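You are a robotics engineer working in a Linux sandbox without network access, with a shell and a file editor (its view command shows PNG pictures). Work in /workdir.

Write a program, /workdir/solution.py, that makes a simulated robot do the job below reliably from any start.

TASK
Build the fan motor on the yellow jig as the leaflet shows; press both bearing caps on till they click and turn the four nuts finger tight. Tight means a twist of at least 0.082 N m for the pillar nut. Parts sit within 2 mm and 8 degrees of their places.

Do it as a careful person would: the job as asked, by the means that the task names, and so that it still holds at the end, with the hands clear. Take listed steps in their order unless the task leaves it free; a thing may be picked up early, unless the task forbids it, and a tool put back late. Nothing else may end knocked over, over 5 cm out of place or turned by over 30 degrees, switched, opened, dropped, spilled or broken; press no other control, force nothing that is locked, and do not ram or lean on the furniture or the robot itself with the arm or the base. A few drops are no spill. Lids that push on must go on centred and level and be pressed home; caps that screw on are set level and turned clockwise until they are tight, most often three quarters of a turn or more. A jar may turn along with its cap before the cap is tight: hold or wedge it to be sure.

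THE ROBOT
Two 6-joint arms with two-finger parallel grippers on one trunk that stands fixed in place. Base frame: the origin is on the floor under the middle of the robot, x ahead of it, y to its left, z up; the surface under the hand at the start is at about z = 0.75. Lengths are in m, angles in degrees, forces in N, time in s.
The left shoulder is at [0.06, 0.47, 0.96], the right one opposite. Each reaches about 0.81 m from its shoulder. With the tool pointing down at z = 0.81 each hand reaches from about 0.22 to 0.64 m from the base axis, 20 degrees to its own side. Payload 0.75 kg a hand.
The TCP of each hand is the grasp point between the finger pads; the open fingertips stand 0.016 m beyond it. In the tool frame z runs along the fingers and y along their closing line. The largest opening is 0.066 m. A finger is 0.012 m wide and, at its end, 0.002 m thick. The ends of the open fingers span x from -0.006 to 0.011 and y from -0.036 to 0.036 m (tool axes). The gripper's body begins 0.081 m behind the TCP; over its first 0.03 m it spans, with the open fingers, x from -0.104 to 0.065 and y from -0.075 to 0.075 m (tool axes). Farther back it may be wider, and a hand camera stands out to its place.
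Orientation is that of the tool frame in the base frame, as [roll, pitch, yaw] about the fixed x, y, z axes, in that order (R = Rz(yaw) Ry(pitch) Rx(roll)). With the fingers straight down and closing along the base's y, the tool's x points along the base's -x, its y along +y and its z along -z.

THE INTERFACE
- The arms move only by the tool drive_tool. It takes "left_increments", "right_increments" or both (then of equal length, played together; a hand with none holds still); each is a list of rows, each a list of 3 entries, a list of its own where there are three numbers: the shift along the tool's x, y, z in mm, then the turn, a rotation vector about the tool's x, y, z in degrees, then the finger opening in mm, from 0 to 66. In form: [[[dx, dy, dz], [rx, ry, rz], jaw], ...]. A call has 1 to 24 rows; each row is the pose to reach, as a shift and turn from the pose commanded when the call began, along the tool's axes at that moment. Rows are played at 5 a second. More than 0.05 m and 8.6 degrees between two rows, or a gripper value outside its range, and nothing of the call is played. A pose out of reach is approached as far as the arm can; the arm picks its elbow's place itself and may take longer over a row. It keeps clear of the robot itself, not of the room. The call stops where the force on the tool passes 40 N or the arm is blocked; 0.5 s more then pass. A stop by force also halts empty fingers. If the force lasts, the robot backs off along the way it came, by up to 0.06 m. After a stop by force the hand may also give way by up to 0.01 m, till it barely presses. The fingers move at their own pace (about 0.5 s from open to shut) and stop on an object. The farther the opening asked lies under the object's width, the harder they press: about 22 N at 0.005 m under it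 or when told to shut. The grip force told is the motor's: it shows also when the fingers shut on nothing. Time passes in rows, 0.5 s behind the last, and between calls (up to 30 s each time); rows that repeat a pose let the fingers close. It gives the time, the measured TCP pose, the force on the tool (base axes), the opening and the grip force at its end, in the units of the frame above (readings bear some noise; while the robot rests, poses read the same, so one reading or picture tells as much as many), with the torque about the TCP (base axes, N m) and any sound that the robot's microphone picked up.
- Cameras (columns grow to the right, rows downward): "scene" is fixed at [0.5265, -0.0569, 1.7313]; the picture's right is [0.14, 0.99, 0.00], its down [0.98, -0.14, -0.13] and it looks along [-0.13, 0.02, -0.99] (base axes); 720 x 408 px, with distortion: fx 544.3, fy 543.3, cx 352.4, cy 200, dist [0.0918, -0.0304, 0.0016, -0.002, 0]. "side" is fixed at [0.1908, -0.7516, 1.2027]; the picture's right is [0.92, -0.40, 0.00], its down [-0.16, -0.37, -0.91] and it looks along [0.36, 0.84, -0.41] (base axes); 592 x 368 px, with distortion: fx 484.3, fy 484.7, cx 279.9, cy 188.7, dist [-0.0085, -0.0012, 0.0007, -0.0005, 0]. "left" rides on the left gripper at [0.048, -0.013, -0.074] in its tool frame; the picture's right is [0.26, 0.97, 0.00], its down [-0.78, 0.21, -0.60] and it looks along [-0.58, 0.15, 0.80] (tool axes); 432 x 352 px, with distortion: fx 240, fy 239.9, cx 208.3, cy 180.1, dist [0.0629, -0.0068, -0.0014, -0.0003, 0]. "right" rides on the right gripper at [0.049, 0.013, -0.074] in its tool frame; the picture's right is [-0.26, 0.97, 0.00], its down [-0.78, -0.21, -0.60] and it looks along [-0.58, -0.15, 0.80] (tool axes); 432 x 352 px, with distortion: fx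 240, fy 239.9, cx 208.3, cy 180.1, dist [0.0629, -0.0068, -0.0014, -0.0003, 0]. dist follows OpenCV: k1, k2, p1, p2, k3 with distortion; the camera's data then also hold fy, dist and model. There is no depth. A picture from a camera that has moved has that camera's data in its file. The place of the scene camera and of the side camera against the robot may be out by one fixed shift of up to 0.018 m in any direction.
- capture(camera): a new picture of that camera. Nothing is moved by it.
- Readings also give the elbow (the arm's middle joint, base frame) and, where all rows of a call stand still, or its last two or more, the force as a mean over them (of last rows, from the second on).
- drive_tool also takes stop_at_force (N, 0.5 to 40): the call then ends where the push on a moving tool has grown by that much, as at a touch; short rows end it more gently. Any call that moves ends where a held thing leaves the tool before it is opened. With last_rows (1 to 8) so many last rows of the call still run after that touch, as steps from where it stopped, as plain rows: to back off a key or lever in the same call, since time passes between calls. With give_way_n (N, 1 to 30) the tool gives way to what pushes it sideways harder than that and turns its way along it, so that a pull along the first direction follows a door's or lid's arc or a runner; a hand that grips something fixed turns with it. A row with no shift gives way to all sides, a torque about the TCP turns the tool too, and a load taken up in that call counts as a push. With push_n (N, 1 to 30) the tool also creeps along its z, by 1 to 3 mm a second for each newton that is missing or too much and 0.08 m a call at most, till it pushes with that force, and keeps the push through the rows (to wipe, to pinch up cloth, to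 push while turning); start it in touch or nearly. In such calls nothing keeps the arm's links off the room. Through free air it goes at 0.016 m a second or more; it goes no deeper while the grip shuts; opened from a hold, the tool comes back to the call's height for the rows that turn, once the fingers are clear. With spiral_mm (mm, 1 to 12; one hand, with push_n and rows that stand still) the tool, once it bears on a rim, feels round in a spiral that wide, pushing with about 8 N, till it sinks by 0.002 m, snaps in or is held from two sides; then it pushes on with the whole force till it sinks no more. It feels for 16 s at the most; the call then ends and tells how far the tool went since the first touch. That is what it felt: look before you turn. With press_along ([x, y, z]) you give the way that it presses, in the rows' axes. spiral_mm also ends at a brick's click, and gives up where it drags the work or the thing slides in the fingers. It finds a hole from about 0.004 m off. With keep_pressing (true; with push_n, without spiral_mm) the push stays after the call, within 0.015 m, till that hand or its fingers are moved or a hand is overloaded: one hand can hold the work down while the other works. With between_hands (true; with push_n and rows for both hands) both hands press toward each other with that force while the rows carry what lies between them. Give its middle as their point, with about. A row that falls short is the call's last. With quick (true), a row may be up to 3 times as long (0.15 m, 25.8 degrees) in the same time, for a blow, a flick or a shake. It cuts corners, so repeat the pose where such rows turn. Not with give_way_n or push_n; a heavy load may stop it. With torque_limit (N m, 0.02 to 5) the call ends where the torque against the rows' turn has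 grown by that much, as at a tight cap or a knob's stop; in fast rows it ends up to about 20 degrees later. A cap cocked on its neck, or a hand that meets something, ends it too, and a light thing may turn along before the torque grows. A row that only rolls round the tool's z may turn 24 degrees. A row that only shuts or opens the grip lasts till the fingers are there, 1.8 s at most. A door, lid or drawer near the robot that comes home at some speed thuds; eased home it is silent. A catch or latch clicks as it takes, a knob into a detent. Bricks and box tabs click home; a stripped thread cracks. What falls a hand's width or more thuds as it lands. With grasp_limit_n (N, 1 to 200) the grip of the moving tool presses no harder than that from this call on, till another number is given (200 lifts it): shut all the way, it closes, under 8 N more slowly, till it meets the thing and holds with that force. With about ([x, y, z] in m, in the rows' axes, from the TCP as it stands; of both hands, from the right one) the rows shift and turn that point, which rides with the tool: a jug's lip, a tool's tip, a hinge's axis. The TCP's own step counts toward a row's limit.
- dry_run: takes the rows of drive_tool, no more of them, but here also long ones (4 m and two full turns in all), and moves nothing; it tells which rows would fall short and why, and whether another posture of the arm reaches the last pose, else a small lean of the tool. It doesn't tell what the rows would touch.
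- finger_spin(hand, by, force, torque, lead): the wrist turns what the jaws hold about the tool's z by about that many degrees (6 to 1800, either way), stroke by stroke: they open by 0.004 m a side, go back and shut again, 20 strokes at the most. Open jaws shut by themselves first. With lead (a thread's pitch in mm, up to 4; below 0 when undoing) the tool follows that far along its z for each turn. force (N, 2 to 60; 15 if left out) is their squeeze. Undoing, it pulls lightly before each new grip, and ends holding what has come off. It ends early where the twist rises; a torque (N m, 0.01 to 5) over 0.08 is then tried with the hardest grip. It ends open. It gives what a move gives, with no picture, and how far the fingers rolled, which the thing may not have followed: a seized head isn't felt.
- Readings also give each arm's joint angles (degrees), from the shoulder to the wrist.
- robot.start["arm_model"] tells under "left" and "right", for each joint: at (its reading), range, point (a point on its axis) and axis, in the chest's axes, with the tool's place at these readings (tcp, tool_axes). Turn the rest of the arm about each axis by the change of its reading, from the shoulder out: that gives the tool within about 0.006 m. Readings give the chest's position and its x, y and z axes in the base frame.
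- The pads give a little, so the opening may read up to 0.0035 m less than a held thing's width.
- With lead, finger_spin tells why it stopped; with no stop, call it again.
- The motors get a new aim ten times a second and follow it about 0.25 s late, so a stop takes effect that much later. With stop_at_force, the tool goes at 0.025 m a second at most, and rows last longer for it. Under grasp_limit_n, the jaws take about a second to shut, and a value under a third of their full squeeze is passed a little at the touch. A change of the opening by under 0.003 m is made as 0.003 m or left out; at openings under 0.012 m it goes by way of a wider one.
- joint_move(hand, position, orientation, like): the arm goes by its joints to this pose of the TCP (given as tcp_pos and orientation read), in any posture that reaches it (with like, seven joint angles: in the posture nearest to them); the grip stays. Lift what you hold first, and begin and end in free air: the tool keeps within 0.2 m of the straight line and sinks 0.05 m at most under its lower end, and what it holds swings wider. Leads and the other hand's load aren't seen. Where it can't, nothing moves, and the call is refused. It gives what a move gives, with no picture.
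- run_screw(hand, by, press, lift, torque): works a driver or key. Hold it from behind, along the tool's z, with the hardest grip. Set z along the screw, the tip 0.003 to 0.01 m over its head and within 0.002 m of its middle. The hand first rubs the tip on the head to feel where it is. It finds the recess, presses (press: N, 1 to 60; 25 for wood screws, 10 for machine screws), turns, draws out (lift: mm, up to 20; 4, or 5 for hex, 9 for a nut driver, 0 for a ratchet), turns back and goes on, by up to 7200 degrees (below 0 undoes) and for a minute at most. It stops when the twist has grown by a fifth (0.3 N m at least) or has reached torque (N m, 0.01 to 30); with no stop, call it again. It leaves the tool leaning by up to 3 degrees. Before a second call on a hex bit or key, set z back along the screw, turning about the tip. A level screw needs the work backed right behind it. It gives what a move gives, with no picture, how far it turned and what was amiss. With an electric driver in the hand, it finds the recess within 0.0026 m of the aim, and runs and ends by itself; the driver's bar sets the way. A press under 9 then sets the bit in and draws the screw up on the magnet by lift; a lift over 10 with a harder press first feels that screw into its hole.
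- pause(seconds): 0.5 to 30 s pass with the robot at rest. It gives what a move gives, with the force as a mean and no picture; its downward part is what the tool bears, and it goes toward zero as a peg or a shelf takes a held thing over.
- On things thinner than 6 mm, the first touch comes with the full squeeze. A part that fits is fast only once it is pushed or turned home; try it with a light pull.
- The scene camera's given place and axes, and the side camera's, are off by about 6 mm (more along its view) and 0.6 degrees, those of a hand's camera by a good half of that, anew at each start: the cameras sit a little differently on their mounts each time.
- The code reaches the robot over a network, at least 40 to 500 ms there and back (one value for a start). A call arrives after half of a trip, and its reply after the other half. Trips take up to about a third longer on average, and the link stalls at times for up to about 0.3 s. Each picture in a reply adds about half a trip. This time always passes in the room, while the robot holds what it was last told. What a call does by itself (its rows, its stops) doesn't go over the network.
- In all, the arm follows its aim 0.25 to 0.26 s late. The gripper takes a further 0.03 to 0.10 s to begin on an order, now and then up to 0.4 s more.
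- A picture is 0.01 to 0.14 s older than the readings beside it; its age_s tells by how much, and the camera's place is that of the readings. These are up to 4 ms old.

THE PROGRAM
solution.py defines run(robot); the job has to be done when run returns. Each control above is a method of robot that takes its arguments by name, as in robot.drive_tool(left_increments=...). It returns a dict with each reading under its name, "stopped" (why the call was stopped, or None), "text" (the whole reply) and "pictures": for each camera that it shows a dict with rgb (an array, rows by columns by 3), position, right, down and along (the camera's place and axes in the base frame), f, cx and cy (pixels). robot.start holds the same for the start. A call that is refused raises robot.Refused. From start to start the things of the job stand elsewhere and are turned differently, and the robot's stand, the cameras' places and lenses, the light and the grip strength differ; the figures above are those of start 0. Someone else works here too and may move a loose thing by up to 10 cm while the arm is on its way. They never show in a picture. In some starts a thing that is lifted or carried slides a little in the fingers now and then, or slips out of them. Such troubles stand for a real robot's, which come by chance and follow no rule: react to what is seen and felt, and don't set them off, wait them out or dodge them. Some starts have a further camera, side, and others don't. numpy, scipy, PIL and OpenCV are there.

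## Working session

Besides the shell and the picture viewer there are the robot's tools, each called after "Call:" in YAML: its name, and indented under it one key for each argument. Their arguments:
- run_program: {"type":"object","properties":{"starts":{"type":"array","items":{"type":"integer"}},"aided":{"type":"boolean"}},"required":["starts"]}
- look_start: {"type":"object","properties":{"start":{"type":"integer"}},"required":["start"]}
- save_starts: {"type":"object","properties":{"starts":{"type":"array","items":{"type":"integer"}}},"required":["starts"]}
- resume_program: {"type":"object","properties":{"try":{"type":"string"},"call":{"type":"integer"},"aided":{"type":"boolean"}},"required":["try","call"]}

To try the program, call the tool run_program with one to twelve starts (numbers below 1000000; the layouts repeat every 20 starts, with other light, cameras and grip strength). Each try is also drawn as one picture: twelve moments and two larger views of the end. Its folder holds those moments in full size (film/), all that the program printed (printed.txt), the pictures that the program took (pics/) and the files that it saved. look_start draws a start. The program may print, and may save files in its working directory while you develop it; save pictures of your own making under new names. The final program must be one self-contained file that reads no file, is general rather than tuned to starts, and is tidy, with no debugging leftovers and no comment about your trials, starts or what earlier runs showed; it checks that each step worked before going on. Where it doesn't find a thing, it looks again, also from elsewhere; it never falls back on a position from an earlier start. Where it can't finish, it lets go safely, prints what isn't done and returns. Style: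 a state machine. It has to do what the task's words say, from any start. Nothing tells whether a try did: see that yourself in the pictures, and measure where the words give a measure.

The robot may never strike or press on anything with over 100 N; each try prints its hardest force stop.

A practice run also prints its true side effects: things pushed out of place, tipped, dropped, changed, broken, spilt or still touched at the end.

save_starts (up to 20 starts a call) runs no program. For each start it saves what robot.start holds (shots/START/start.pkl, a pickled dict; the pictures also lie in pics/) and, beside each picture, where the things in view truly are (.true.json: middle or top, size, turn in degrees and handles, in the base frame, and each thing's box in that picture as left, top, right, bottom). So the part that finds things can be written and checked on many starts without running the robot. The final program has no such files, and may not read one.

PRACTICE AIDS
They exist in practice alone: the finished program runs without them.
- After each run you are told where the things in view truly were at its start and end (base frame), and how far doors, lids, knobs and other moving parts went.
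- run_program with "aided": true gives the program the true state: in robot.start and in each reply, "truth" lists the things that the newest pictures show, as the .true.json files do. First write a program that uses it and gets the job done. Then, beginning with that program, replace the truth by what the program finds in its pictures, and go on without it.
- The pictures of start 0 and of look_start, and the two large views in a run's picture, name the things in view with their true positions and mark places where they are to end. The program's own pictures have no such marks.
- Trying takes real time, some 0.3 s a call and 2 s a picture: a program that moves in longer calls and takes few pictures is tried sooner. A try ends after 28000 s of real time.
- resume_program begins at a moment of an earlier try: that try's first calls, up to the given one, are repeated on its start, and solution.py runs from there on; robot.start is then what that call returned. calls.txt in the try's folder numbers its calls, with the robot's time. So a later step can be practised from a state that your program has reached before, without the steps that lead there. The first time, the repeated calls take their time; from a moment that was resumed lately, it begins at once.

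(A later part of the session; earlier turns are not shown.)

Call:
run_program:
  starts: [184,185,186,187,188,189,190,191,192,193,194,195]

```text
start 184: the program ran to its end; ended at 2638 s after 1172 calls; force stops 0; side effects: none; picture: runs/063_start184/film.png
truly, at the start (base frame, m): rear end bell middle [0.475, 0.075, 0.768], turned -90.0 degrees; front end bell middle [0.475, -0.195, 0.769], turned -90.0 degrees; stator middle [0.585, 0.075, 0.778], turned -90.0 degrees; armature middle [0.595, 0.165, 0.825], turned -90.0 degrees; nylon spacer middle [0.595, 0.215, 0.764], turned -90.0 degrees; shaft bush middle [0.455, 0.155, 0.763], turned -90.0 degrees; felt ring middle [0.455, 0.208, 0.762], turned -90.0 degrees; shaft bush middle [0.455, -0.275, 0.763], turned -90.0 degrees; felt ring middle [0.455, -0.328, 0.762], turned -90.0 degrees; fibre washer middle [0.57, -0.175, 0.769], turned -90.0 degrees; fibre washer middle [0.57, -0.223, 0.769], turned -90.0 degrees; fibre washer middle [0.57, -0.271, 0.769], turned -90.0 degrees; fibre washer middle [0.57, -0.319, 0.769], turned -90.0 degrees; bearing cap middle [0.515, 0.175, 0.764], turned -90.0 degrees; bearing cap middle [0.515, -0.295, 0.764], turned -90.0 degrees; pillar nut middle [0.62, -0.175, 0.769], turned -90.0 degrees
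truly, at the end (base frame, m): rear end bell middle [0.522, -0.06, 0.792], turned -89.0 degrees; front end bell middle [0.523, -0.06, 0.833], turned -89.0 degrees; stator middle [0.523, -0.06, 0.812], turned -89.0 degrees; armature middle [0.523, -0.06, 0.833], turned -120.0 degrees; nylon spacer middle [0.523, -0.061, 0.83], turned -79.0 degrees; shaft bush middle [0.522, -0.06, 0.791], turned -70.0 degrees; felt ring middle [0.522, -0.06, 0.792], turned -156.0 degrees; shaft bush middle [0.523, -0.06, 0.847], turned -84.0 degrees; fibre washer middle [0.501, -0.082, 0.843], turned -71.0 degrees; fibre washer middle [0.5, -0.038, 0.843], turned -112.0 degrees; fibre washer middle [0.545, -0.081, 0.843], turned -43.0 degrees; fibre washer middle [0.544, -0.037, 0.843], turned -97.0 degrees; bearing cap middle [0.522, -0.06, 0.793], turned -136.0 degrees; bearing cap middle [0.523, -0.06, 0.848], turned -105.0 degrees; pillar nut middle [0.5, -0.083, 0.854], turned -26.0 degrees; pillar nut middle [0.499, -0.038, 0.854], turned -161.0 degrees
step 1 is done: rear bell
step 2 is done: bush
step 3 is done: felt
step 4 is done: cap
step 5 is done: stator
step 6 is done: armature
step 7 is done: spacer
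step 8 is done: front bell
step 9 is done: bush
step 10 is done: felt
step 11 is done: cap
step 12 is done: washer
step 13 is done: washer
step 14 is done: washer
step 15 is done: washer
step 16 is done: nut
step 17 is done: nut
step 18 is done: nut
step 19 is done: nut
not done: nothing

start 185: the program ran to its end; ended at 2329 s after 1148 calls; force stops 0; side effects: none; picture: runs/063_start185/film.png
truly, at the start (base frame, m): rear end bell middle [0.475, 0.075, 0.768], turned -90.0 degrees; front end bell middle [0.475, -0.195, 0.769], turned -90.0 degrees; stator middle [0.585, 0.075, 0.778], turned -90.0 degrees; armature middle [0.595, 0.165, 0.825], turned -90.0 degrees; nylon spacer middle [0.595, 0.215, 0.764], turned -90.0 degrees; shaft bush middle [0.455, 0.155, 0.763], turned -90.0 degrees; felt ring middle [0.455, 0.208, 0.762], turned -90.0 degrees; shaft bush middle [0.455, -0.275, 0.763], turned -90.0 degrees; felt ring middle [0.455, -0.328, 0.762], turned -90.0 degrees; fibre washer middle [0.57, -0.175, 0.769], turned -90.0 degrees; fibre washer middle [0.57, -0.223, 0.769], turned -90.0 degrees; fibre washer middle [0.57, -0.271, 0.769], turned -90.0 degrees; fibre washer middle [0.57, -0.319, 0.769], turned -90.0 degrees; bearing cap middle [0.515, 0.175, 0.764], turned -90.0 degrees; bearing cap middle [0.515, -0.295, 0.764], turned -90.0 degrees; pillar nut middle [0.62, -0.175, 0.769], turned -90.0 degrees
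truly, at the end (base frame, m): rear end bell middle [0.524, -0.055, 0.792], turned -86.0 degrees; front end bell middle [0.524, -0.055, 0.833], turned -86.0 degrees; stator middle [0.525, -0.055, 0.812], turned -86.0 degrees; armature middle [0.525, -0.055, 0.833], turned -136.0 degrees; nylon spacer middle [0.525, -0.055, 0.83], turned -76.0 degrees; shaft bush middle [0.524, -0.055, 0.791], turned -56.0 degrees; felt ring middle [0.524, -0.055, 0.792], turned -62.0 degrees; shaft bush middle [0.524, -0.055, 0.847], turned -32.0 degrees; felt ring middle [0.524, -0.055, 0.848], turned -26.0 degrees; fibre washer middle [0.504, -0.079, 0.843], turned -72.0 degrees; fibre washer middle [0.5, -0.035, 0.843], turned -106.0 degrees; fibre washer middle [0.548, -0.076, 0.843], turned -35.0 degrees; fibre washer middle [0.545, -0.032, 0.843], turned -32.0 degrees; bearing cap middle [0.524, -0.055, 0.793], turned -46.0 degrees; bearing cap middle [0.524, -0.055, 0.848], turned -99.0 degrees; pillar nut middle [0.503, -0.08, 0.854], turned -25.0 degrees
hand_over, step 1: the left arm stopped short: stopped in row 9 (left hand): the held thing left the tool; the commanded pose is now the measured one
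step 1 is done: rear bell
step 2 is done: bush
step 3 is done: felt
step 4 is done: cap
step 5 is done: stator
step 6 is done: armature
step 7 is done: spacer
step 8 is done: front bell
step 9 is done: bush
step 10 is done: felt
step 11 is done: cap
step 12 is done: washer
step 13 is done: washer
step 14 is done: washer
step 15 is done: washer
step 16 is done: nut
step 17 is done: nut
step 18 is done: nut
step 19 is done: nut
not done: nothing

start 186: the program ran to its end; ended at 2464 s after 1154 calls; force stops 0; side effects: none; picture: runs/063_start186/film.png
truly, at the start (base frame, m): rear end bell middle [0.475, 0.075, 0.768], turned -90.0 degrees; front end bell middle [0.475, -0.195, 0.769], turned -90.0 degrees; stator middle [0.585, 0.075, 0.778], turned -90.0 degrees; armature middle [0.595, 0.165, 0.825], turned -90.0 degrees; nylon spacer middle [0.595, 0.215, 0.764], turned -90.0 degrees; shaft bush middle [0.455, 0.155, 0.763], turned -90.0 degrees; felt ring middle [0.455, 0.208, 0.762], turned -90.0 degrees; shaft bush middle [0.455, -0.275, 0.763], turned -90.0 degrees; felt ring middle [0.455, -0.328, 0.762], turned -90.0 degrees; fibre washer middle [0.57, -0.175, 0.769], turned -90.0 degrees; fibre washer middle [0.57, -0.223, 0.769], turned -90.0 degrees; fibre washer middle [0.57, -0.271, 0.769], turned -90.0 degrees; fibre washer middle [0.57, -0.319, 0.769], turned -90.0 degrees; bearing cap middle [0.515, 0.175, 0.764], turned -90.0 degrees; bearing cap middle [0.515, -0.295, 0.764], turned -90.0 degrees; pillar nut middle [0.62, -0.175, 0.769], turned -90.0 degrees
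truly, at the end (base frame, m): rear end bell middle [0.523, -0.06, 0.792], turned -90.0 degrees; front end bell middle [0.523, -0.06, 0.833], turned -90.0 degrees; stator middle [0.523, -0.06, 0.812], turned -90.0 degrees; armature middle [0.524, -0.06, 0.833], turned -120.0 degrees; nylon spacer middle [0.524, -0.06, 0.83], turned -75.0 degrees; shaft bush middle [0.524, -0.06, 0.791], turned -86.0 degrees; felt ring middle [0.524, -0.06, 0.792], turned -64.0 degrees; shaft bush middle [0.524, -0.06, 0.847], turned -128.0 degrees; felt ring middle [0.524, -0.06, 0.848], turned -34.0 degrees; fibre washer middle [0.501, -0.082, 0.843], turned -77.0 degrees; fibre washer middle [0.501, -0.037, 0.843], turned -106.0 degrees; fibre washer middle [0.545, -0.082, 0.843], turned -35.0 degrees; fibre washer middle [0.545, -0.038, 0.843], turned -63.0 degrees; bearing cap middle [0.523, -0.06, 0.793], turned -62.0 degrees; bearing cap middle [0.523, -0.06, 0.848], turned -34.0 degrees; pillar nut middle [0.5, -0.082, 0.854], turned -84.0 degrees
step 1 is done: rear bell
step 2 is done: bush
step 3 is done: felt
step 4 is done: cap
step 5 is done: stator
step 6 is done: armature
step 7 is done: spacer
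step 8 is done: front bell
step 9 is done: bush
step 10 is done: felt
step 11 is done: cap
step 12 is done: washer
step 13 is done: washer
step 14 is done: washer
step 15 is done: washer
step 16 is done: nut
step 17 is done: nut
step 18 is done: nut
step 19 is done: nut
not done: nothing

start 187: the program ran to its end; ended at 2539 s after 1199 calls; force stops 0; side effects: none; picture: runs/063_start187/film.png
truly, at the start (base frame, m): rear end bell middle [0.475, 0.075, 0.768], turned -90.0 degrees; front end bell middle [0.475, -0.195, 0.769], turned -90.0 degrees; stator middle [0.585, 0.075, 0.778], turned -90.0 degrees; armature middle [0.595, 0.165, 0.825], turned -90.0 degrees; nylon spacer middle [0.595, 0.215, 0.764], turned -90.0 degrees; shaft bush middle [0.455, 0.155, 0.763], turned -90.0 degrees; felt ring middle [0.455, 0.208, 0.762], turned -90.0 degrees; shaft bush middle [0.455, -0.275, 0.763], turned -90.0 degrees; felt ring middle [0.455, -0.328, 0.762], turned -90.0 degrees; fibre washer middle [0.57, -0.175, 0.769], turned -90.0 degrees; fibre washer middle [0.57, -0.223, 0.769], turned -90.0 degrees; fibre washer middle [0.57, -0.271, 0.769], turned -90.0 degrees; fibre washer middle [0.57, -0.319, 0.769], turned -90.0 degrees; bearing cap middle [0.515, 0.175, 0.764], turned -90.0 degrees; bearing cap middle [0.515, -0.295, 0.764], turned -90.0 degrees; pillar nut middle [0.62, -0.175, 0.769], turned -90.0 degrees
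truly, at the end (base frame, m): rear end bell middle [0.521, -0.06, 0.792], turned -91.0 degrees; front end bell middle [0.521, -0.059, 0.833], turned -90.0 degrees; stator middle [0.521, -0.059, 0.812], turned -90.0 degrees; armature middle [0.521, -0.059, 0.833], turned -94.0 degrees; nylon spacer middle [0.522, -0.06, 0.83], turned -82.0 degrees; shaft bush middle [0.521, -0.059, 0.791], turned -82.0 degrees; felt ring middle [0.521, -0.059, 0.792], turned -61.0 degrees; shaft bush middle [0.521, -0.059, 0.847], turned -26.0 degrees; felt ring middle [0.522, -0.059, 0.848], turned -33.0 degrees; fibre washer middle [0.499, -0.082, 0.843], turned -80.0 degrees; fibre washer middle [0.499, -0.037, 0.843], turned -105.0 degrees; fibre washer middle [0.543, -0.082, 0.843], turned -55.0 degrees; fibre washer middle [0.543, -0.037, 0.843], turned -40.0 degrees; bearing cap middle [0.521, -0.06, 0.793], turned -57.0 degrees; bearing cap middle [0.521, -0.059, 0.848], turned -94.0 degrees; pillar nut middle [0.498, -0.082, 0.854], turned -82.0 degrees
step 1 is done: rear bell
step 2 is done: bush
step 3 is done: felt
a cap has been moved
pick, step 4: the cap is not where it was
step 4 is done: cap
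step 5 is done: stator
step 6 is done: armature
step 7 is done: spacer
step 8 is done: front bell
step 9 is done: bush
step 10 is done: felt
step 11 is done: cap
step 12 is done: washer
step 13 is done: washer
step 14 is done: washer
step 15 is done: washer
step 16 is done: nut
step 17 is done: nut
step 18 is done: nut
step 19 is done: nut
not done: nothing

start 188: the program ran to its end; ended at 2116 s after 1134 calls; force stops 0; side effects: none; picture: runs/063_start188/film.png
truly, at the start (base frame, m): rear end bell middle [0.475, 0.075, 0.768], turned -90.0 degrees; front end bell middle [0.475, -0.195, 0.769], turned -90.0 degrees; stator middle [0.585, 0.075, 0.778], turned -90.0 degrees; armature middle [0.595, 0.165, 0.825], turned -90.0 degrees; nylon spacer middle [0.595, 0.215, 0.764], turned -90.0 degrees; shaft bush middle [0.455, 0.155, 0.763], turned -90.0 degrees; felt ring middle [0.455, 0.208, 0.762], turned -90.0 degrees; shaft bush middle [0.455, -0.275, 0.763], turned -90.0 degrees; felt ring middle [0.455, -0.328, 0.762], turned -90.0 degrees; fibre washer middle [0.57, -0.175, 0.769], turned -90.0 degrees; fibre washer middle [0.57, -0.223, 0.769], turned -90.0 degrees; fibre washer middle [0.57, -0.271, 0.769], turned -90.0 degrees; fibre washer middle [0.57, -0.319, 0.769], turned -90.0 degrees; bearing cap middle [0.515, 0.175, 0.764], turned -90.0 degrees; bearing cap middle [0.515, -0.295, 0.764], turned -90.0 degrees; pillar nut middle [0.62, -0.175, 0.769], turned -90.0 degrees
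truly, at the end (base frame, m): rear end bell middle [0.521, -0.06, 0.792], turned -90.0 degrees; front end bell middle [0.521, -0.06, 0.833], turned -91.0 degrees; stator middle [0.522, -0.059, 0.812], turned -90.0 degrees; armature middle [0.521, -0.06, 0.833], turned -160.0 degrees; nylon spacer middle [0.522, -0.06, 0.83], turned -75.0 degrees; shaft bush middle [0.521, -0.06, 0.791], turned -45.0 degrees; felt ring middle [0.521, -0.06, 0.792], turned -66.0 degrees; shaft bush middle [0.521, -0.06, 0.847], turned -33.0 degrees; felt ring middle [0.521, -0.06, 0.848], turned -124.0 degrees; fibre washer middle [0.499, -0.037, 0.843], turned -102.0 degrees; fibre washer middle [0.543, -0.082, 0.843], turned -46.0 degrees; fibre washer middle [0.544, -0.038, 0.843], turned -40.0 degrees; bearing cap middle [0.521, -0.06, 0.793], turned -62.0 degrees; bearing cap middle [0.521, -0.06, 0.848], turned -34.0 degrees; pillar nut middle [0.498, -0.082, 0.854], turned -78.0 degrees; pillar nut middle [0.498, -0.037, 0.854], turned -94.0 degrees
step 1 is done: rear bell
step 2 is done: bush
step 3 is done: felt
step 4 is done: cap
step 5 is done: stator
step 6 is done: armature
step 7 is done: spacer
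step 8 is done: front bell
step 9 is done: bush
step 10 is done: felt
step 11 is done: cap
step 12 is done: washer
step 13 is done: washer
step 14 is done: washer
step 15 is done: washer
step 16 is done: nut
step 17 is done: nut
step 18 is done: nut
step 19 is done: nut
not done: nothing

start 189: the program ran to its end; ended at 2095 s after 1146 calls; force stops 0; side effects: none; picture: runs/063_start189/film.png
truly, at the start (base frame, m): rear end bell middle [0.475, 0.075, 0.768], turned -90.0 degrees; front end bell middle [0.475, -0.195, 0.769], turned -90.0 degrees; stator middle [0.585, 0.075, 0.778], turned -90.0 degrees; armature middle [0.595, 0.165, 0.825], turned -90.0 degrees; nylon spacer middle [0.595, 0.215, 0.764], turned -90.0 degrees; shaft bush middle [0.455, 0.155, 0.763], turned -90.0 degrees; felt ring middle [0.455, 0.208, 0.762], turned -90.0 degrees; shaft bush middle [0.455, -0.275, 0.763], turned -90.0 degrees; felt ring middle [0.455, -0.328, 0.762], turned -90.0 degrees; fibre washer middle [0.57, -0.175, 0.769], turned -90.0 degrees; fibre washer middle [0.57, -0.223, 0.769], turned -90.0 degrees; fibre washer middle [0.57, -0.271, 0.769], turned -90.0 degrees; fibre washer middle [0.57, -0.319, 0.769], turned -90.0 degrees; bearing cap middle [0.515, 0.175, 0.764], turned -90.0 degrees; bearing cap middle [0.515, -0.295, 0.764], turned -90.0 degrees; pillar nut middle [0.62, -0.175, 0.769], turned -90.0 degrees
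truly, at the end (base frame, m): rear end bell middle [0.522, -0.059, 0.792], turned -90.0 degrees; front end bell middle [0.522, -0.059, 0.833], turned -90.0 degrees; stator middle [0.522, -0.059, 0.812], turned -90.0 degrees; armature middle [0.522, -0.059, 0.833], turned -95.0 degrees; nylon spacer middle [0.523, -0.059, 0.83], turned -77.0 degrees; shaft bush middle [0.522, -0.059, 0.791], turned -70.0 degrees; felt ring middle [0.522, -0.059, 0.792], turned -60.0 degrees; shaft bush middle [0.523, -0.059, 0.847], turned -35.0 degrees; felt ring middle [0.523, -0.058, 0.848], turned -35.0 degrees; fibre washer middle [0.499, -0.081, 0.843], turned -79.0 degrees; fibre washer middle [0.544, -0.081, 0.843], turned -41.0 degrees; fibre washer middle [0.545, -0.037, 0.843], turned -41.0 degrees; bearing cap middle [0.522, -0.059, 0.793], turned -69.0 degrees; bearing cap middle [0.522, -0.059, 0.849], turned -39.0 degrees; pillar nut middle [0.499, -0.082, 0.854], turned -17.0 degrees; pillar nut middle [0.499, -0.037, 0.854], turned -148.0 degrees
step 1 is done: rear bell
step 2 is done: bush
step 3 is done: felt
step 4 is done: cap
step 5 is done: stator
step 6 is done: armature
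step 7 is done: spacer
step 8 is done: front bell
step 9 is done: bush
step 10 is done: felt
step 11 is done: cap
step 12 is done: washer
step 13 is done: washer
step 14 is done: washer
step 15 is done: washer
step 16 is done: nut
step 17 is done: nut
step 18 is done: nut
step 19 is done: nut
not done: nothing

start 190: the program ran to its end; ended at 2380 s after 1199 calls; force stops 0; side effects: none; picture: runs/063_start190/film.png
truly, at the start (base frame, m): rear end bell middle [0.475, 0.075, 0.768], turned -90.0 degrees; front end bell middle [0.475, -0.195, 0.769], turned -90.0 degrees; stator middle [0.585, 0.075, 0.778], turned -90.0 degrees; armature middle [0.595, 0.165, 0.825], turned -90.0 degrees; nylon spacer middle [0.595, 0.215, 0.764], turned -90.0 degrees; shaft bush middle [0.455, 0.155, 0.763], turned -90.0 degrees; felt ring middle [0.455, 0.208, 0.762], turned -90.0 degrees; shaft bush middle [0.455, -0.275, 0.763], turned -90.0 degrees; felt ring middle [0.455, -0.328, 0.762], turned -90.0 degrees; fibre washer middle [0.57, -0.175, 0.769], turned -90.0 degrees; fibre washer middle [0.57, -0.223, 0.769], turned -90.0 degrees; fibre washer middle [0.57, -0.271, 0.769], turned -90.0 degrees; fibre washer middle [0.57, -0.319, 0.769], turned -90.0 degrees; bearing cap middle [0.515, 0.175, 0.764], turned -90.0 degrees; bearing cap middle [0.515, -0.295, 0.764], turned -90.0 degrees; pillar nut middle [0.62, -0.175, 0.769], turned -90.0 degrees
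truly, at the end (base frame, m): rear end bell middle [0.522, -0.058, 0.792], turned -91.0 degrees; front end bell middle [0.522, -0.058, 0.833], turned -91.0 degrees; stator middle [0.522, -0.058, 0.812], turned -91.0 degrees; armature middle [0.522, -0.058, 0.833], turned -122.0 degrees; nylon spacer middle [0.523, -0.058, 0.83], turned -70.0 degrees; shaft bush middle [0.522, -0.058, 0.791], turned 178.0 degrees; felt ring middle [0.522, -0.059, 0.792], turned -66.0 degrees; shaft bush middle [0.523, -0.058, 0.847], turned -112.0 degrees; felt ring middle [0.523, -0.058, 0.848], turned -105.0 degrees; fibre washer middle [0.499, -0.08, 0.843], turned -74.0 degrees; fibre washer middle [0.545, -0.081, 0.843], turned -47.0 degrees; fibre washer middle [0.545, -0.036, 0.843], turned -38.0 degrees; bearing cap middle [0.522, -0.058, 0.793], turned -141.0 degrees; bearing cap middle [0.522, -0.058, 0.848], turned -102.0 degrees; pillar nut middle [0.499, -0.081, 0.854], turned -89.0 degrees; pillar nut middle [0.5, -0.036, 0.854], turned -105.0 degrees
step 1 is done: rear bell
step 2 is done: bush
step 3 is done: felt
step 4 is done: cap
fit, step 5: the right arm stopped short: stopped in row 6 (right hand): the held thing left the tool; the commanded pose is now the measured one
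pick, step 5: the right arm stopped short: it cannot get there
step 5 is done: stator
step 6 is done: armature
step 7 is done: spacer
step 8 is done: front bell
step 9 is done: bush
step 10 is done: felt
step 11 is done: cap
step 12 is done: washer
step 13 is done: washer
step 14 is done: washer
step 15 is done: washer
step 16 is done: nut
step 17 is done: nut
step 18 is done: nut
step 19 is done: nut
not done: nothing

start 191: the program ran to its end; ended at 2261 s after 1166 calls; force stops 0; side effects: none; picture: runs/063_start191/film.png
truly, at the start (base frame, m): rear end bell middle [0.475, 0.075, 0.768], turned -90.0 degrees; front end bell middle [0.475, -0.195, 0.769], turned -90.0 degrees; stator middle [0.585, 0.075, 0.778], turned -90.0 degrees; armature middle [0.595, 0.165, 0.825], turned -90.0 degrees; nylon spacer middle [0.595, 0.215, 0.764], turned -90.0 degrees; shaft bush middle [0.455, 0.155, 0.763], turned -90.0 degrees; felt ring middle [0.455, 0.208, 0.762], turned -90.0 degrees; shaft bush middle [0.455, -0.275, 0.763], turned -90.0 degrees; felt ring middle [0.455, -0.328, 0.762], turned -90.0 degrees; fibre washer middle [0.57, -0.175, 0.769], turned -90.0 degrees; fibre washer middle [0.57, -0.223, 0.769], turned -90.0 degrees; fibre washer middle [0.57, -0.271, 0.769], turned -90.0 degrees; fibre washer middle [0.57, -0.319, 0.769], turned -90.0 degrees; bearing cap middle [0.515, 0.175, 0.764], turned -90.0 degrees; bearing cap middle [0.515, -0.295, 0.764], turned -90.0 degrees; pillar nut middle [0.62, -0.175, 0.769], turned -90.0 degrees
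truly, at the end (base frame, m): rear end bell middle [0.522, -0.056, 0.792], turned -85.0 degrees; front end bell middle [0.521, -0.056, 0.833], turned -84.0 degrees; stator middle [0.522, -0.056, 0.812], turned -85.0 degrees; armature middle [0.522, -0.056, 0.833], turned -89.0 degrees; nylon spacer middle [0.522, -0.056, 0.83], turned -73.0 degrees; shaft bush middle [0.522, -0.056, 0.791], turned -67.0 degrees; felt ring middle [0.522, -0.056, 0.792], turned -55.0 degrees; shaft bush middle [0.522, -0.056, 0.847], turned -103.0 degrees; felt ring middle [0.521, -0.056, 0.848], turned -30.0 degrees; fibre washer middle [0.501, -0.08, 0.843], turned -71.0 degrees; fibre washer middle [0.497, -0.036, 0.843], turned -91.0 degrees; fibre washer middle [0.546, -0.076, 0.843], turned -41.0 degrees; fibre washer middle [0.542, -0.031, 0.843], turned -80.0 degrees; bearing cap middle [0.522, -0.056, 0.793], turned -62.0 degrees; bearing cap middle [0.521, -0.056, 0.848], turned -33.0 degrees; pillar nut middle [0.501, -0.081, 0.854], turned -86.0 degrees
step 1 is done: rear bell
step 2 is done: bush
step 3 is done: felt
step 4 is done: cap
step 5 is done: stator
step 6 is done: armature
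step 7 is done: spacer
step 8 is done: front bell
step 9 is done: bush
step 10 is done: felt
step 11 is done: cap
step 12 is done: washer
step 13 is done: washer
step 14 is done: washer
step 15 is done: washer
step 16 is done: nut
step 17 is done: nut
step 18 is done: nut
step 19 is done: nut
not done: nothing

start 192: the program ran to its end; ended at 2259 s after 1206 calls; force stops 0; side effects: none; picture: runs/063_start192/film.png
truly, at the start (base frame, m): rear end bell middle [0.475, 0.075, 0.768], turned -90.0 degrees; front end bell middle [0.475, -0.195, 0.769], turned -90.0 degrees; stator middle [0.585, 0.075, 0.778], turned -90.0 degrees; armature middle [0.595, 0.165, 0.825], turned -90.0 degrees; nylon spacer middle [0.595, 0.215, 0.764], turned -90.0 degrees; shaft bush middle [0.455, 0.155, 0.763], turned -90.0 degrees; felt ring middle [0.455, 0.208, 0.762], turned -90.0 degrees; shaft bush middle [0.455, -0.275, 0.763], turned -90.0 degrees; felt ring middle [0.455, -0.328, 0.762], turned -90.0 degrees; fibre washer middle [0.57, -0.175, 0.769], turned -90.0 degrees; fibre washer middle [0.57, -0.223, 0.769], turned -90.0 degrees; fibre washer middle [0.57, -0.271, 0.769], turned -90.0 degrees; fibre washer middle [0.57, -0.319, 0.769], turned -90.0 degrees; bearing cap middle [0.515, 0.175, 0.764], turned -90.0 degrees; bearing cap middle [0.515, -0.295, 0.764], turned -90.0 degrees; pillar nut middle [0.62, -0.175, 0.769], turned -90.0 degrees
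truly, at the end (base frame, m): rear end bell middle [0.521, -0.059, 0.792], turned -91.0 degrees; front end bell middle [0.522, -0.059, 0.833], turned -91.0 degrees; stator middle [0.521, -0.059, 0.812], turned -91.0 degrees; armature middle [0.522, -0.059, 0.833], turned -156.0 degrees; nylon spacer middle [0.522, -0.06, 0.83], turned -77.0 degrees; shaft bush middle [0.522, -0.059, 0.791], turned -135.0 degrees; felt ring middle [0.521, -0.059, 0.792], turned -61.0 degrees; shaft bush middle [0.521, -0.059, 0.847], turned -120.0 degrees; felt ring middle [0.522, -0.058, 0.848], turned -31.0 degrees; fibre washer middle [0.499, -0.081, 0.843], turned -73.0 degrees; fibre washer middle [0.499, -0.037, 0.843], turned -107.0 degrees; fibre washer middle [0.543, -0.037, 0.843], turned -92.0 degrees; bearing cap middle [0.521, -0.059, 0.793], turned -62.0 degrees; bearing cap middle [0.522, -0.059, 0.848], turned -38.0 degrees; pillar nut middle [0.499, -0.082, 0.854], turned -79.0 degrees; pillar nut middle [0.499, -0.037, 0.854], turned -156.0 degrees
pick, step 1: the left arm stopped short: stopped in row 5 (left hand): the held thing left the tool; the commanded pose is now the measured one
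step 1 is done: rear bell
step 2 is done: bush
step 3 is done: felt
step 4 is done: cap
step 5 is done: stator
step 6 is done: armature
step 7 is done: spacer
step 8 is done: front bell
step 9 is done: bush
step 10 is done: felt
step 11 is done: cap
step 12 is done: washer
step 13 is done: washer
step 14 is done: washer
step 15 is done: washer
step 16 is done: nut
step 17 is done: nut
step 18 is done: nut
step 19 is done: nut
not done: nothing

start 193: the program ran to its end; ended at 2066 s after 1143 calls; force stops 0; side effects: none; picture: runs/063_start193/film.png
truly, at the start (base frame, m): rear end bell middle [0.475, 0.075, 0.768], turned -90.0 degrees; front end bell middle [0.475, -0.195, 0.769], turned -90.0 degrees; stator middle [0.585, 0.075, 0.778], turned -90.0 degrees; armature middle [0.595, 0.165, 0.825], turned -90.0 degrees; nylon spacer middle [0.595, 0.215, 0.764], turned -90.0 degrees; shaft bush middle [0.455, 0.155, 0.763], turned -90.0 degrees; felt ring middle [0.455, 0.208, 0.762], turned -90.0 degrees; shaft bush middle [0.455, -0.275, 0.763], turned -90.0 degrees; felt ring middle [0.455, -0.328, 0.762], turned -90.0 degrees; fibre washer middle [0.57, -0.175, 0.769], turned -90.0 degrees; fibre washer middle [0.57, -0.223, 0.769], turned -90.0 degrees; fibre washer middle [0.57, -0.271, 0.769], turned -90.0 degrees; fibre washer middle [0.57, -0.319, 0.769], turned -90.0 degrees; bearing cap middle [0.515, 0.175, 0.764], turned -90.0 degrees; bearing cap middle [0.515, -0.295, 0.764], turned -90.0 degrees; pillar nut middle [0.62, -0.175, 0.769], turned -90.0 degrees
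truly, at the end (base frame, m): rear end bell middle [0.521, -0.058, 0.792], turned -90.0 degrees; front end bell middle [0.522, -0.058, 0.833], turned -89.0 degrees; stator middle [0.522, -0.058, 0.812], turned -89.0 degrees; armature middle [0.522, -0.058, 0.833], turned -120.0 degrees; shaft bush middle [0.522, -0.058, 0.791], turned -76.0 degrees; felt ring middle [0.522, -0.058, 0.792], turned -60.0 degrees; shaft bush middle [0.522, -0.057, 0.847], turned -20.0 degrees; felt ring middle [0.522, -0.057, 0.848], turned -119.0 degrees; fibre washer middle [0.499, -0.081, 0.843], turned -78.0 degrees; fibre washer middle [0.499, -0.036, 0.843], turned -109.0 degrees; fibre washer middle [0.544, -0.08, 0.843], turned -46.0 degrees; fibre washer middle [0.543, -0.035, 0.843], turned -92.0 degrees; bearing cap middle [0.521, -0.058, 0.793], turned -135.0 degrees; bearing cap middle [0.522, -0.058, 0.848], turned -105.0 degrees; pillar nut middle [0.499, -0.081, 0.854], turned -88.0 degrees; pillar nut middle [0.498, -0.036, 0.854], turned -102.0 degrees
step 1 is done: rear bell
step 2 is done: bush
step 3 is done: felt
step 4 is done: cap
step 5 is done: stator
step 6 is done: armature
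step 7 is done: spacer
step 8 is done: front bell
step 9 is done: bush
step 10 is done: felt
step 11 is done: cap
step 12 is done: washer
step 13 is done: washer
step 14 is done: washer
step 15 is done: washer
step 16 is done: nut
step 17 is done: nut
step 18 is done: nut
step 19 is done: nut
not done: nothing

start 194: the program ran to its end; ended at 2111 s after 1162 calls; force stops 0; side effects: none; picture: runs/063_start194/film.png
truly, at the start (base frame, m): rear end bell middle [0.475, 0.075, 0.768], turned -90.0 degrees; front end bell middle [0.475, -0.195, 0.769], turned -90.0 degrees; stator middle [0.585, 0.075, 0.778], turned -90.0 degrees; armature middle [0.595, 0.165, 0.825], turned -90.0 degrees; nylon spacer middle [0.595, 0.215, 0.764], turned -90.0 degrees; shaft bush middle [0.455, 0.155, 0.763], turned -90.0 degrees; felt ring middle [0.455, 0.208, 0.762], turned -90.0 degrees; shaft bush middle [0.455, -0.275, 0.763], turned -90.0 degrees; felt ring middle [0.455, -0.328, 0.762], turned -90.0 degrees; fibre washer middle [0.57, -0.175, 0.769], turned -90.0 degrees; fibre washer middle [0.57, -0.223, 0.769], turned -90.0 degrees; fibre washer middle [0.57, -0.271, 0.769], turned -90.0 degrees; fibre washer middle [0.57, -0.319, 0.769], turned -90.0 degrees; bearing cap middle [0.515, 0.175, 0.764], turned -90.0 degrees; bearing cap middle [0.515, -0.295, 0.764], turned -90.0 degrees; pillar nut middle [0.62, -0.175, 0.769], turned -90.0 degrees
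truly, at the end (base frame, m): rear end bell middle [0.521, -0.059, 0.792], turned -90.0 degrees; front end bell middle [0.521, -0.059, 0.833], turned -90.0 degrees; stator middle [0.521, -0.059, 0.812], turned -90.0 degrees; armature middle [0.522, -0.059, 0.833], turned -121.0 degrees; nylon spacer middle [0.522, -0.06, 0.83], turned -85.0 degrees; shaft bush middle [0.522, -0.059, 0.791], turned -72.0 degrees; felt ring middle [0.522, -0.059, 0.792], turned -66.0 degrees; shaft bush middle [0.522, -0.059, 0.847], turned -122.0 degrees; felt ring middle [0.522, -0.059, 0.848], turned -120.0 degrees; fibre washer middle [0.499, -0.081, 0.843], turned -77.0 degrees; fibre washer middle [0.499, -0.037, 0.843], turned -112.0 degrees; fibre washer middle [0.544, -0.038, 0.843], turned -38.0 degrees; bearing cap middle [0.521, -0.059, 0.793], turned -130.0 degrees; bearing cap middle [0.521, -0.059, 0.848], turned -95.0 degrees; pillar nut middle [0.499, -0.082, 0.854], turned -78.0 degrees; pillar nut middle [0.499, -0.037, 0.854], turned -156.0 degrees
step 1 is done: rear bell
step 2 is done: bush
step 3 is done: felt
pick, step 4: the cap is not where it was
step 4 is done: cap
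step 5 is done: stator
step 6 is done: armature
step 7 is done: spacer
step 8 is done: front bell
step 9 is done: bush
step 10 is done: felt
step 11 is done: cap
step 12 is done: washer
step 13 is done: washer
step 14 is done: washer
step 15 is done: washer
step 16 is done: nut
step 17 is done: nut
step 18 is done: nut
step 19 is done: nut
not done: nothing

start 195: the program ran to its end; ended at 2938 s after 1235 calls; force stops 0; side effects: none; picture: runs/063_start195/film.png
truly, at the start (base frame, m): rear end bell middle [0.475, 0.075, 0.768], turned -90.0 degrees; front end bell middle [0.475, -0.195, 0.769], turned -90.0 degrees; stator middle [0.585, 0.075, 0.778], turned -90.0 degrees; armature middle [0.595, 0.165, 0.825], turned -90.0 degrees; nylon spacer middle [0.595, 0.215, 0.764], turned -90.0 degrees; shaft bush middle [0.455, 0.155, 0.763], turned -90.0 degrees; felt ring middle [0.455, 0.208, 0.762], turned -90.0 degrees; shaft bush middle [0.455, -0.275, 0.763], turned -90.0 degrees; felt ring middle [0.455, -0.328, 0.762], turned -90.0 degrees; fibre washer middle [0.57, -0.175, 0.769], turned -90.0 degrees; fibre washer middle [0.57, -0.223, 0.769], turned -90.0 degrees; fibre washer middle [0.57, -0.271, 0.769], turned -90.0 degrees; fibre washer middle [0.57, -0.319, 0.769], turned -90.0 degrees; bearing cap middle [0.515, 0.175, 0.764], turned -90.0 degrees; bearing cap middle [0.515, -0.295, 0.764], turned -90.0 degrees; pillar nut middle [0.62, -0.175, 0.769], turned -90.0 degrees
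truly, at the end (base frame, m): rear end bell middle [0.522, -0.06, 0.792], turned -90.0 degrees; front end bell middle [0.522, -0.06, 0.833], turned -90.0 degrees; stator middle [0.522, -0.06, 0.812], turned -91.0 degrees; armature middle [0.522, -0.06, 0.833], turned -146.0 degrees; nylon spacer middle [0.522, -0.06, 0.83], turned -79.0 degrees; shaft bush middle [0.522, -0.06, 0.791], turned -134.0 degrees; felt ring middle [0.522, -0.061, 0.792], turned -60.0 degrees; shaft bush middle [0.522, -0.06, 0.847], turned -116.0 degrees; felt ring middle [0.522, -0.06, 0.848], turned -120.0 degrees; fibre washer middle [0.499, -0.082, 0.843], turned -73.0 degrees; fibre washer middle [0.499, -0.037, 0.843], turned -112.0 degrees; fibre washer middle [0.544, -0.082, 0.843], turned -40.0 degrees; fibre washer middle [0.544, -0.038, 0.843], turned -100.0 degrees; bearing cap middle [0.522, -0.06, 0.793], turned -71.0 degrees; bearing cap middle [0.522, -0.06, 0.848], turned -107.0 degrees; pillar nut middle [0.499, -0.082, 0.854], turned -81.0 degrees
step 1 is done: rear bell
step 2 is done: bush
step 3 is done: felt
step 4 is done: cap
step 5 is done: stator
step 6 is done: armature
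step 7 is done: spacer
fit, step 8: the right arm stopped short: stopped in row 5 (right hand): the held thing left the tool; the commanded pose is now the measured one
step 8 is done: front bell
step 9 is done: bush
step 10 is done: felt
step 11 is done: cap
step 12 is done: washer
step 13 is done: washer
step 14 is done: washer
step 15 is done: washer
step 16 is done: nut
step 17 is done: nut
step 18 is done: nut
step 19 is done: nut
not done: nothing
```

```bash
cd /workdir && cmp solution.py dev/solution_v2.py && echo same && wc solution.py && ls runs | tail -15 && ls runs/063_start184 runs/063_start184/film && cat mont.py
```

```text
same
  2121  13232 101593 solution.py
062_start181
062_start182
062_start183
063_start184
063_start185
063_start186
063_start187
063_start188
063_start189
063_start190
063_start191
063_start192
063_start193
063_start194
063_start195
runs/063_start184:
calls.txt
film
film.png
pics
printed.txt
solution.py

runs/063_start184/film:
00_0s.png
01_67s.png
02_149s.png
03_241s.png
04_390s.png
05_602s.png
06_915s.png
07_1129s.png
08_1401s.png
09_1733s.png
10_2369s.png
11_2638s.png
import sys,cv2,numpy as np,glob,os
def mont(files,out,cols=4,scale=1.0):
    ims=[]
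    for f in files:
        i=cv2.imread(f) if isinstance(f,str) else f
        if scale!=1: i=cv2.resize(i,None,fx=scale,fy=scale,interpolation=cv2.INTER_CUBIC)
        if isinstance(f,str): cv2.putText(i,os.path.basename(f)[:-4],(3,14),0,0.5,(0,255,255),1)
        ims.append(i)
    h=max(i.shape[0] for i in ims); w=max(i.shape[1] for i in ims)
    rows=(len(ims)+cols-1)//cols
    M=np.zeros((rows*h,cols*w,3),np.uint8)
    for k,i in enumerate(ims): M[k//cols*h:k//cols*h+i.shape[0],k%cols*w:k%cols*w+i.shape[1]]=i
    cv2.imwrite(out,M)
if __name__=='__main__':
    mont(sys.argv[3:],'v/a.png',int(sys.argv[1]),float(sys.argv[2]))
```

View /workdir/runs/063_start184/film.png

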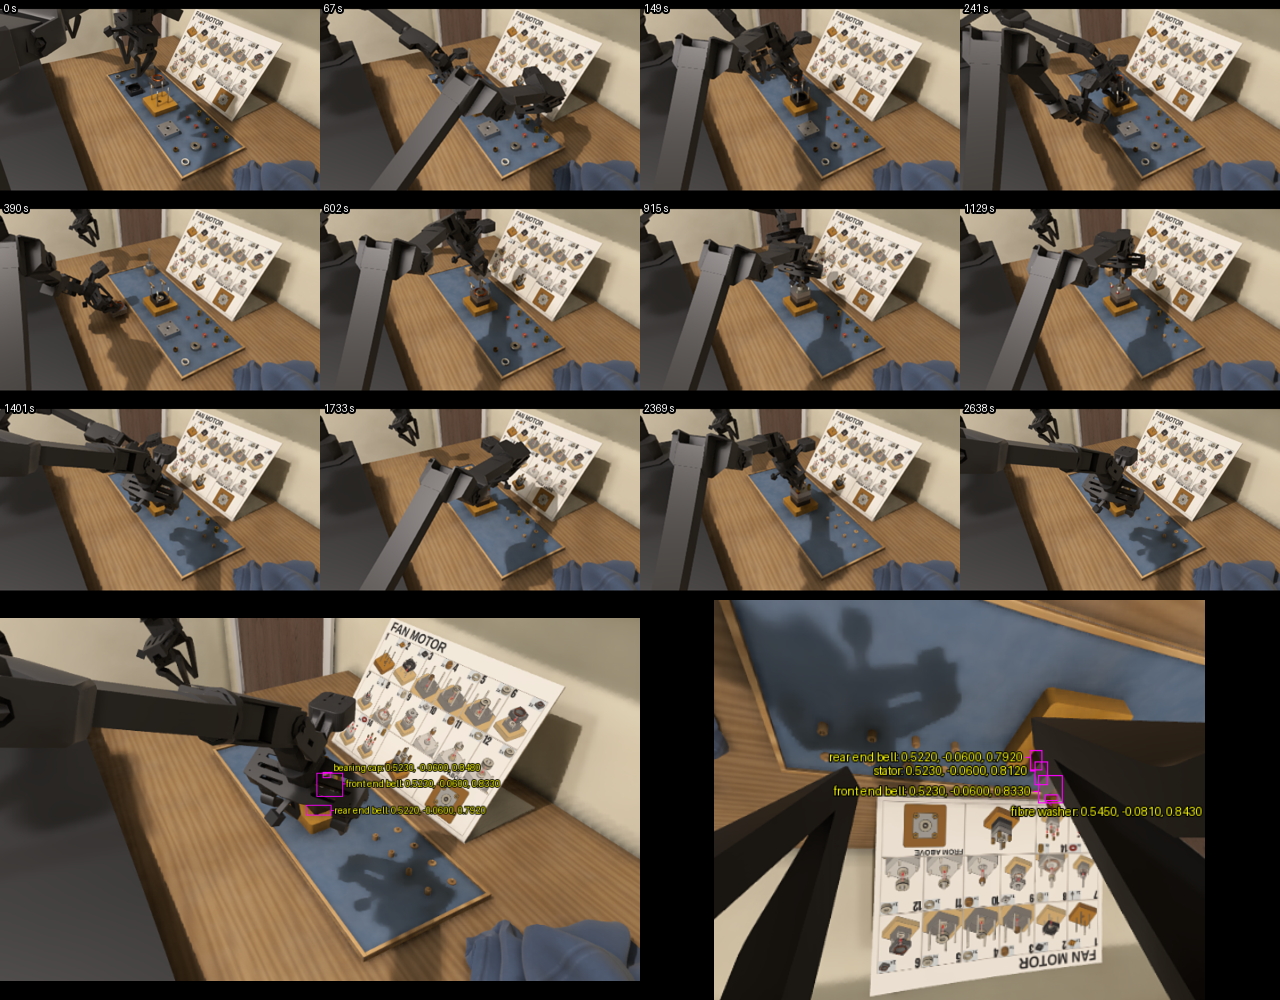

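```bash
cd /workdir && for s in 184 185; do echo == $s; tail -40 runs/063_start$s/printed.txt; ls runs/063_start$s/pics | tail -12; done; python3 -c "
import cv2,glob
for f in sorted(glob.glob('runs/063_start18[45]/film/11_*'))+['runs/063_start184/film.png']: print(f,cv2.imread(f).shape)"
```

```text
== 184
step 1 is done: rear bell
step 2 is done: bush
step 3 is done: felt
step 4 is done: cap
step 5 is done: stator
step 6 is done: armature
step 7 is done: spacer
step 8 is done: front bell
step 9 is done: bush
step 10 is done: felt
step 11 is done: cap
step 12 is done: washer
step 13 is done: washer
step 14 is done: washer
step 15 is done: washer
step 16 is done: nut
step 17 is done: nut
step 18 is done: nut
step 19 is done: nut
not done: nothing
965_left.json
965_left.png
966_right.json
966_right.png
969_left.json
969_left.png
970_right.json
970_right.png
978_right.json
978_right.png
992_right.json
992_right.png
== 185
hand_over, step 1: the left arm stopped short: stopped in row 9 (left hand): the held thing left the tool; the commanded pose is now the measured one
step 1 is done: rear bell
step 2 is done: bush
step 3 is done: felt
step 4 is done: cap
step 5 is done: stator
step 6 is done: armature
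step 7 is done: spacer
step 8 is done: front bell
step 9 is done: bush
step 10 is done: felt
step 11 is done: cap
step 12 is done: washer
step 13 is done: washer
step 14 is done: washer
step 15 is done: washer
step 16 is done: nut
step 17 is done: nut
step 18 is done: nut
step 19 is done: nut
not done: nothing
949_right.json
949_right.png
956_right.json
956_right.png
970_right.json
970_right.png
981_right.json
981_right.png
991_right.json
991_right.png
999_right.json
999_right.png
runs/063_start184/film/11_2638s.png (400, 640, 3)
runs/063_start185/film/11_2329s.png (400, 640, 3)
runs/063_start184/film.png (1000, 1280, 3)
```

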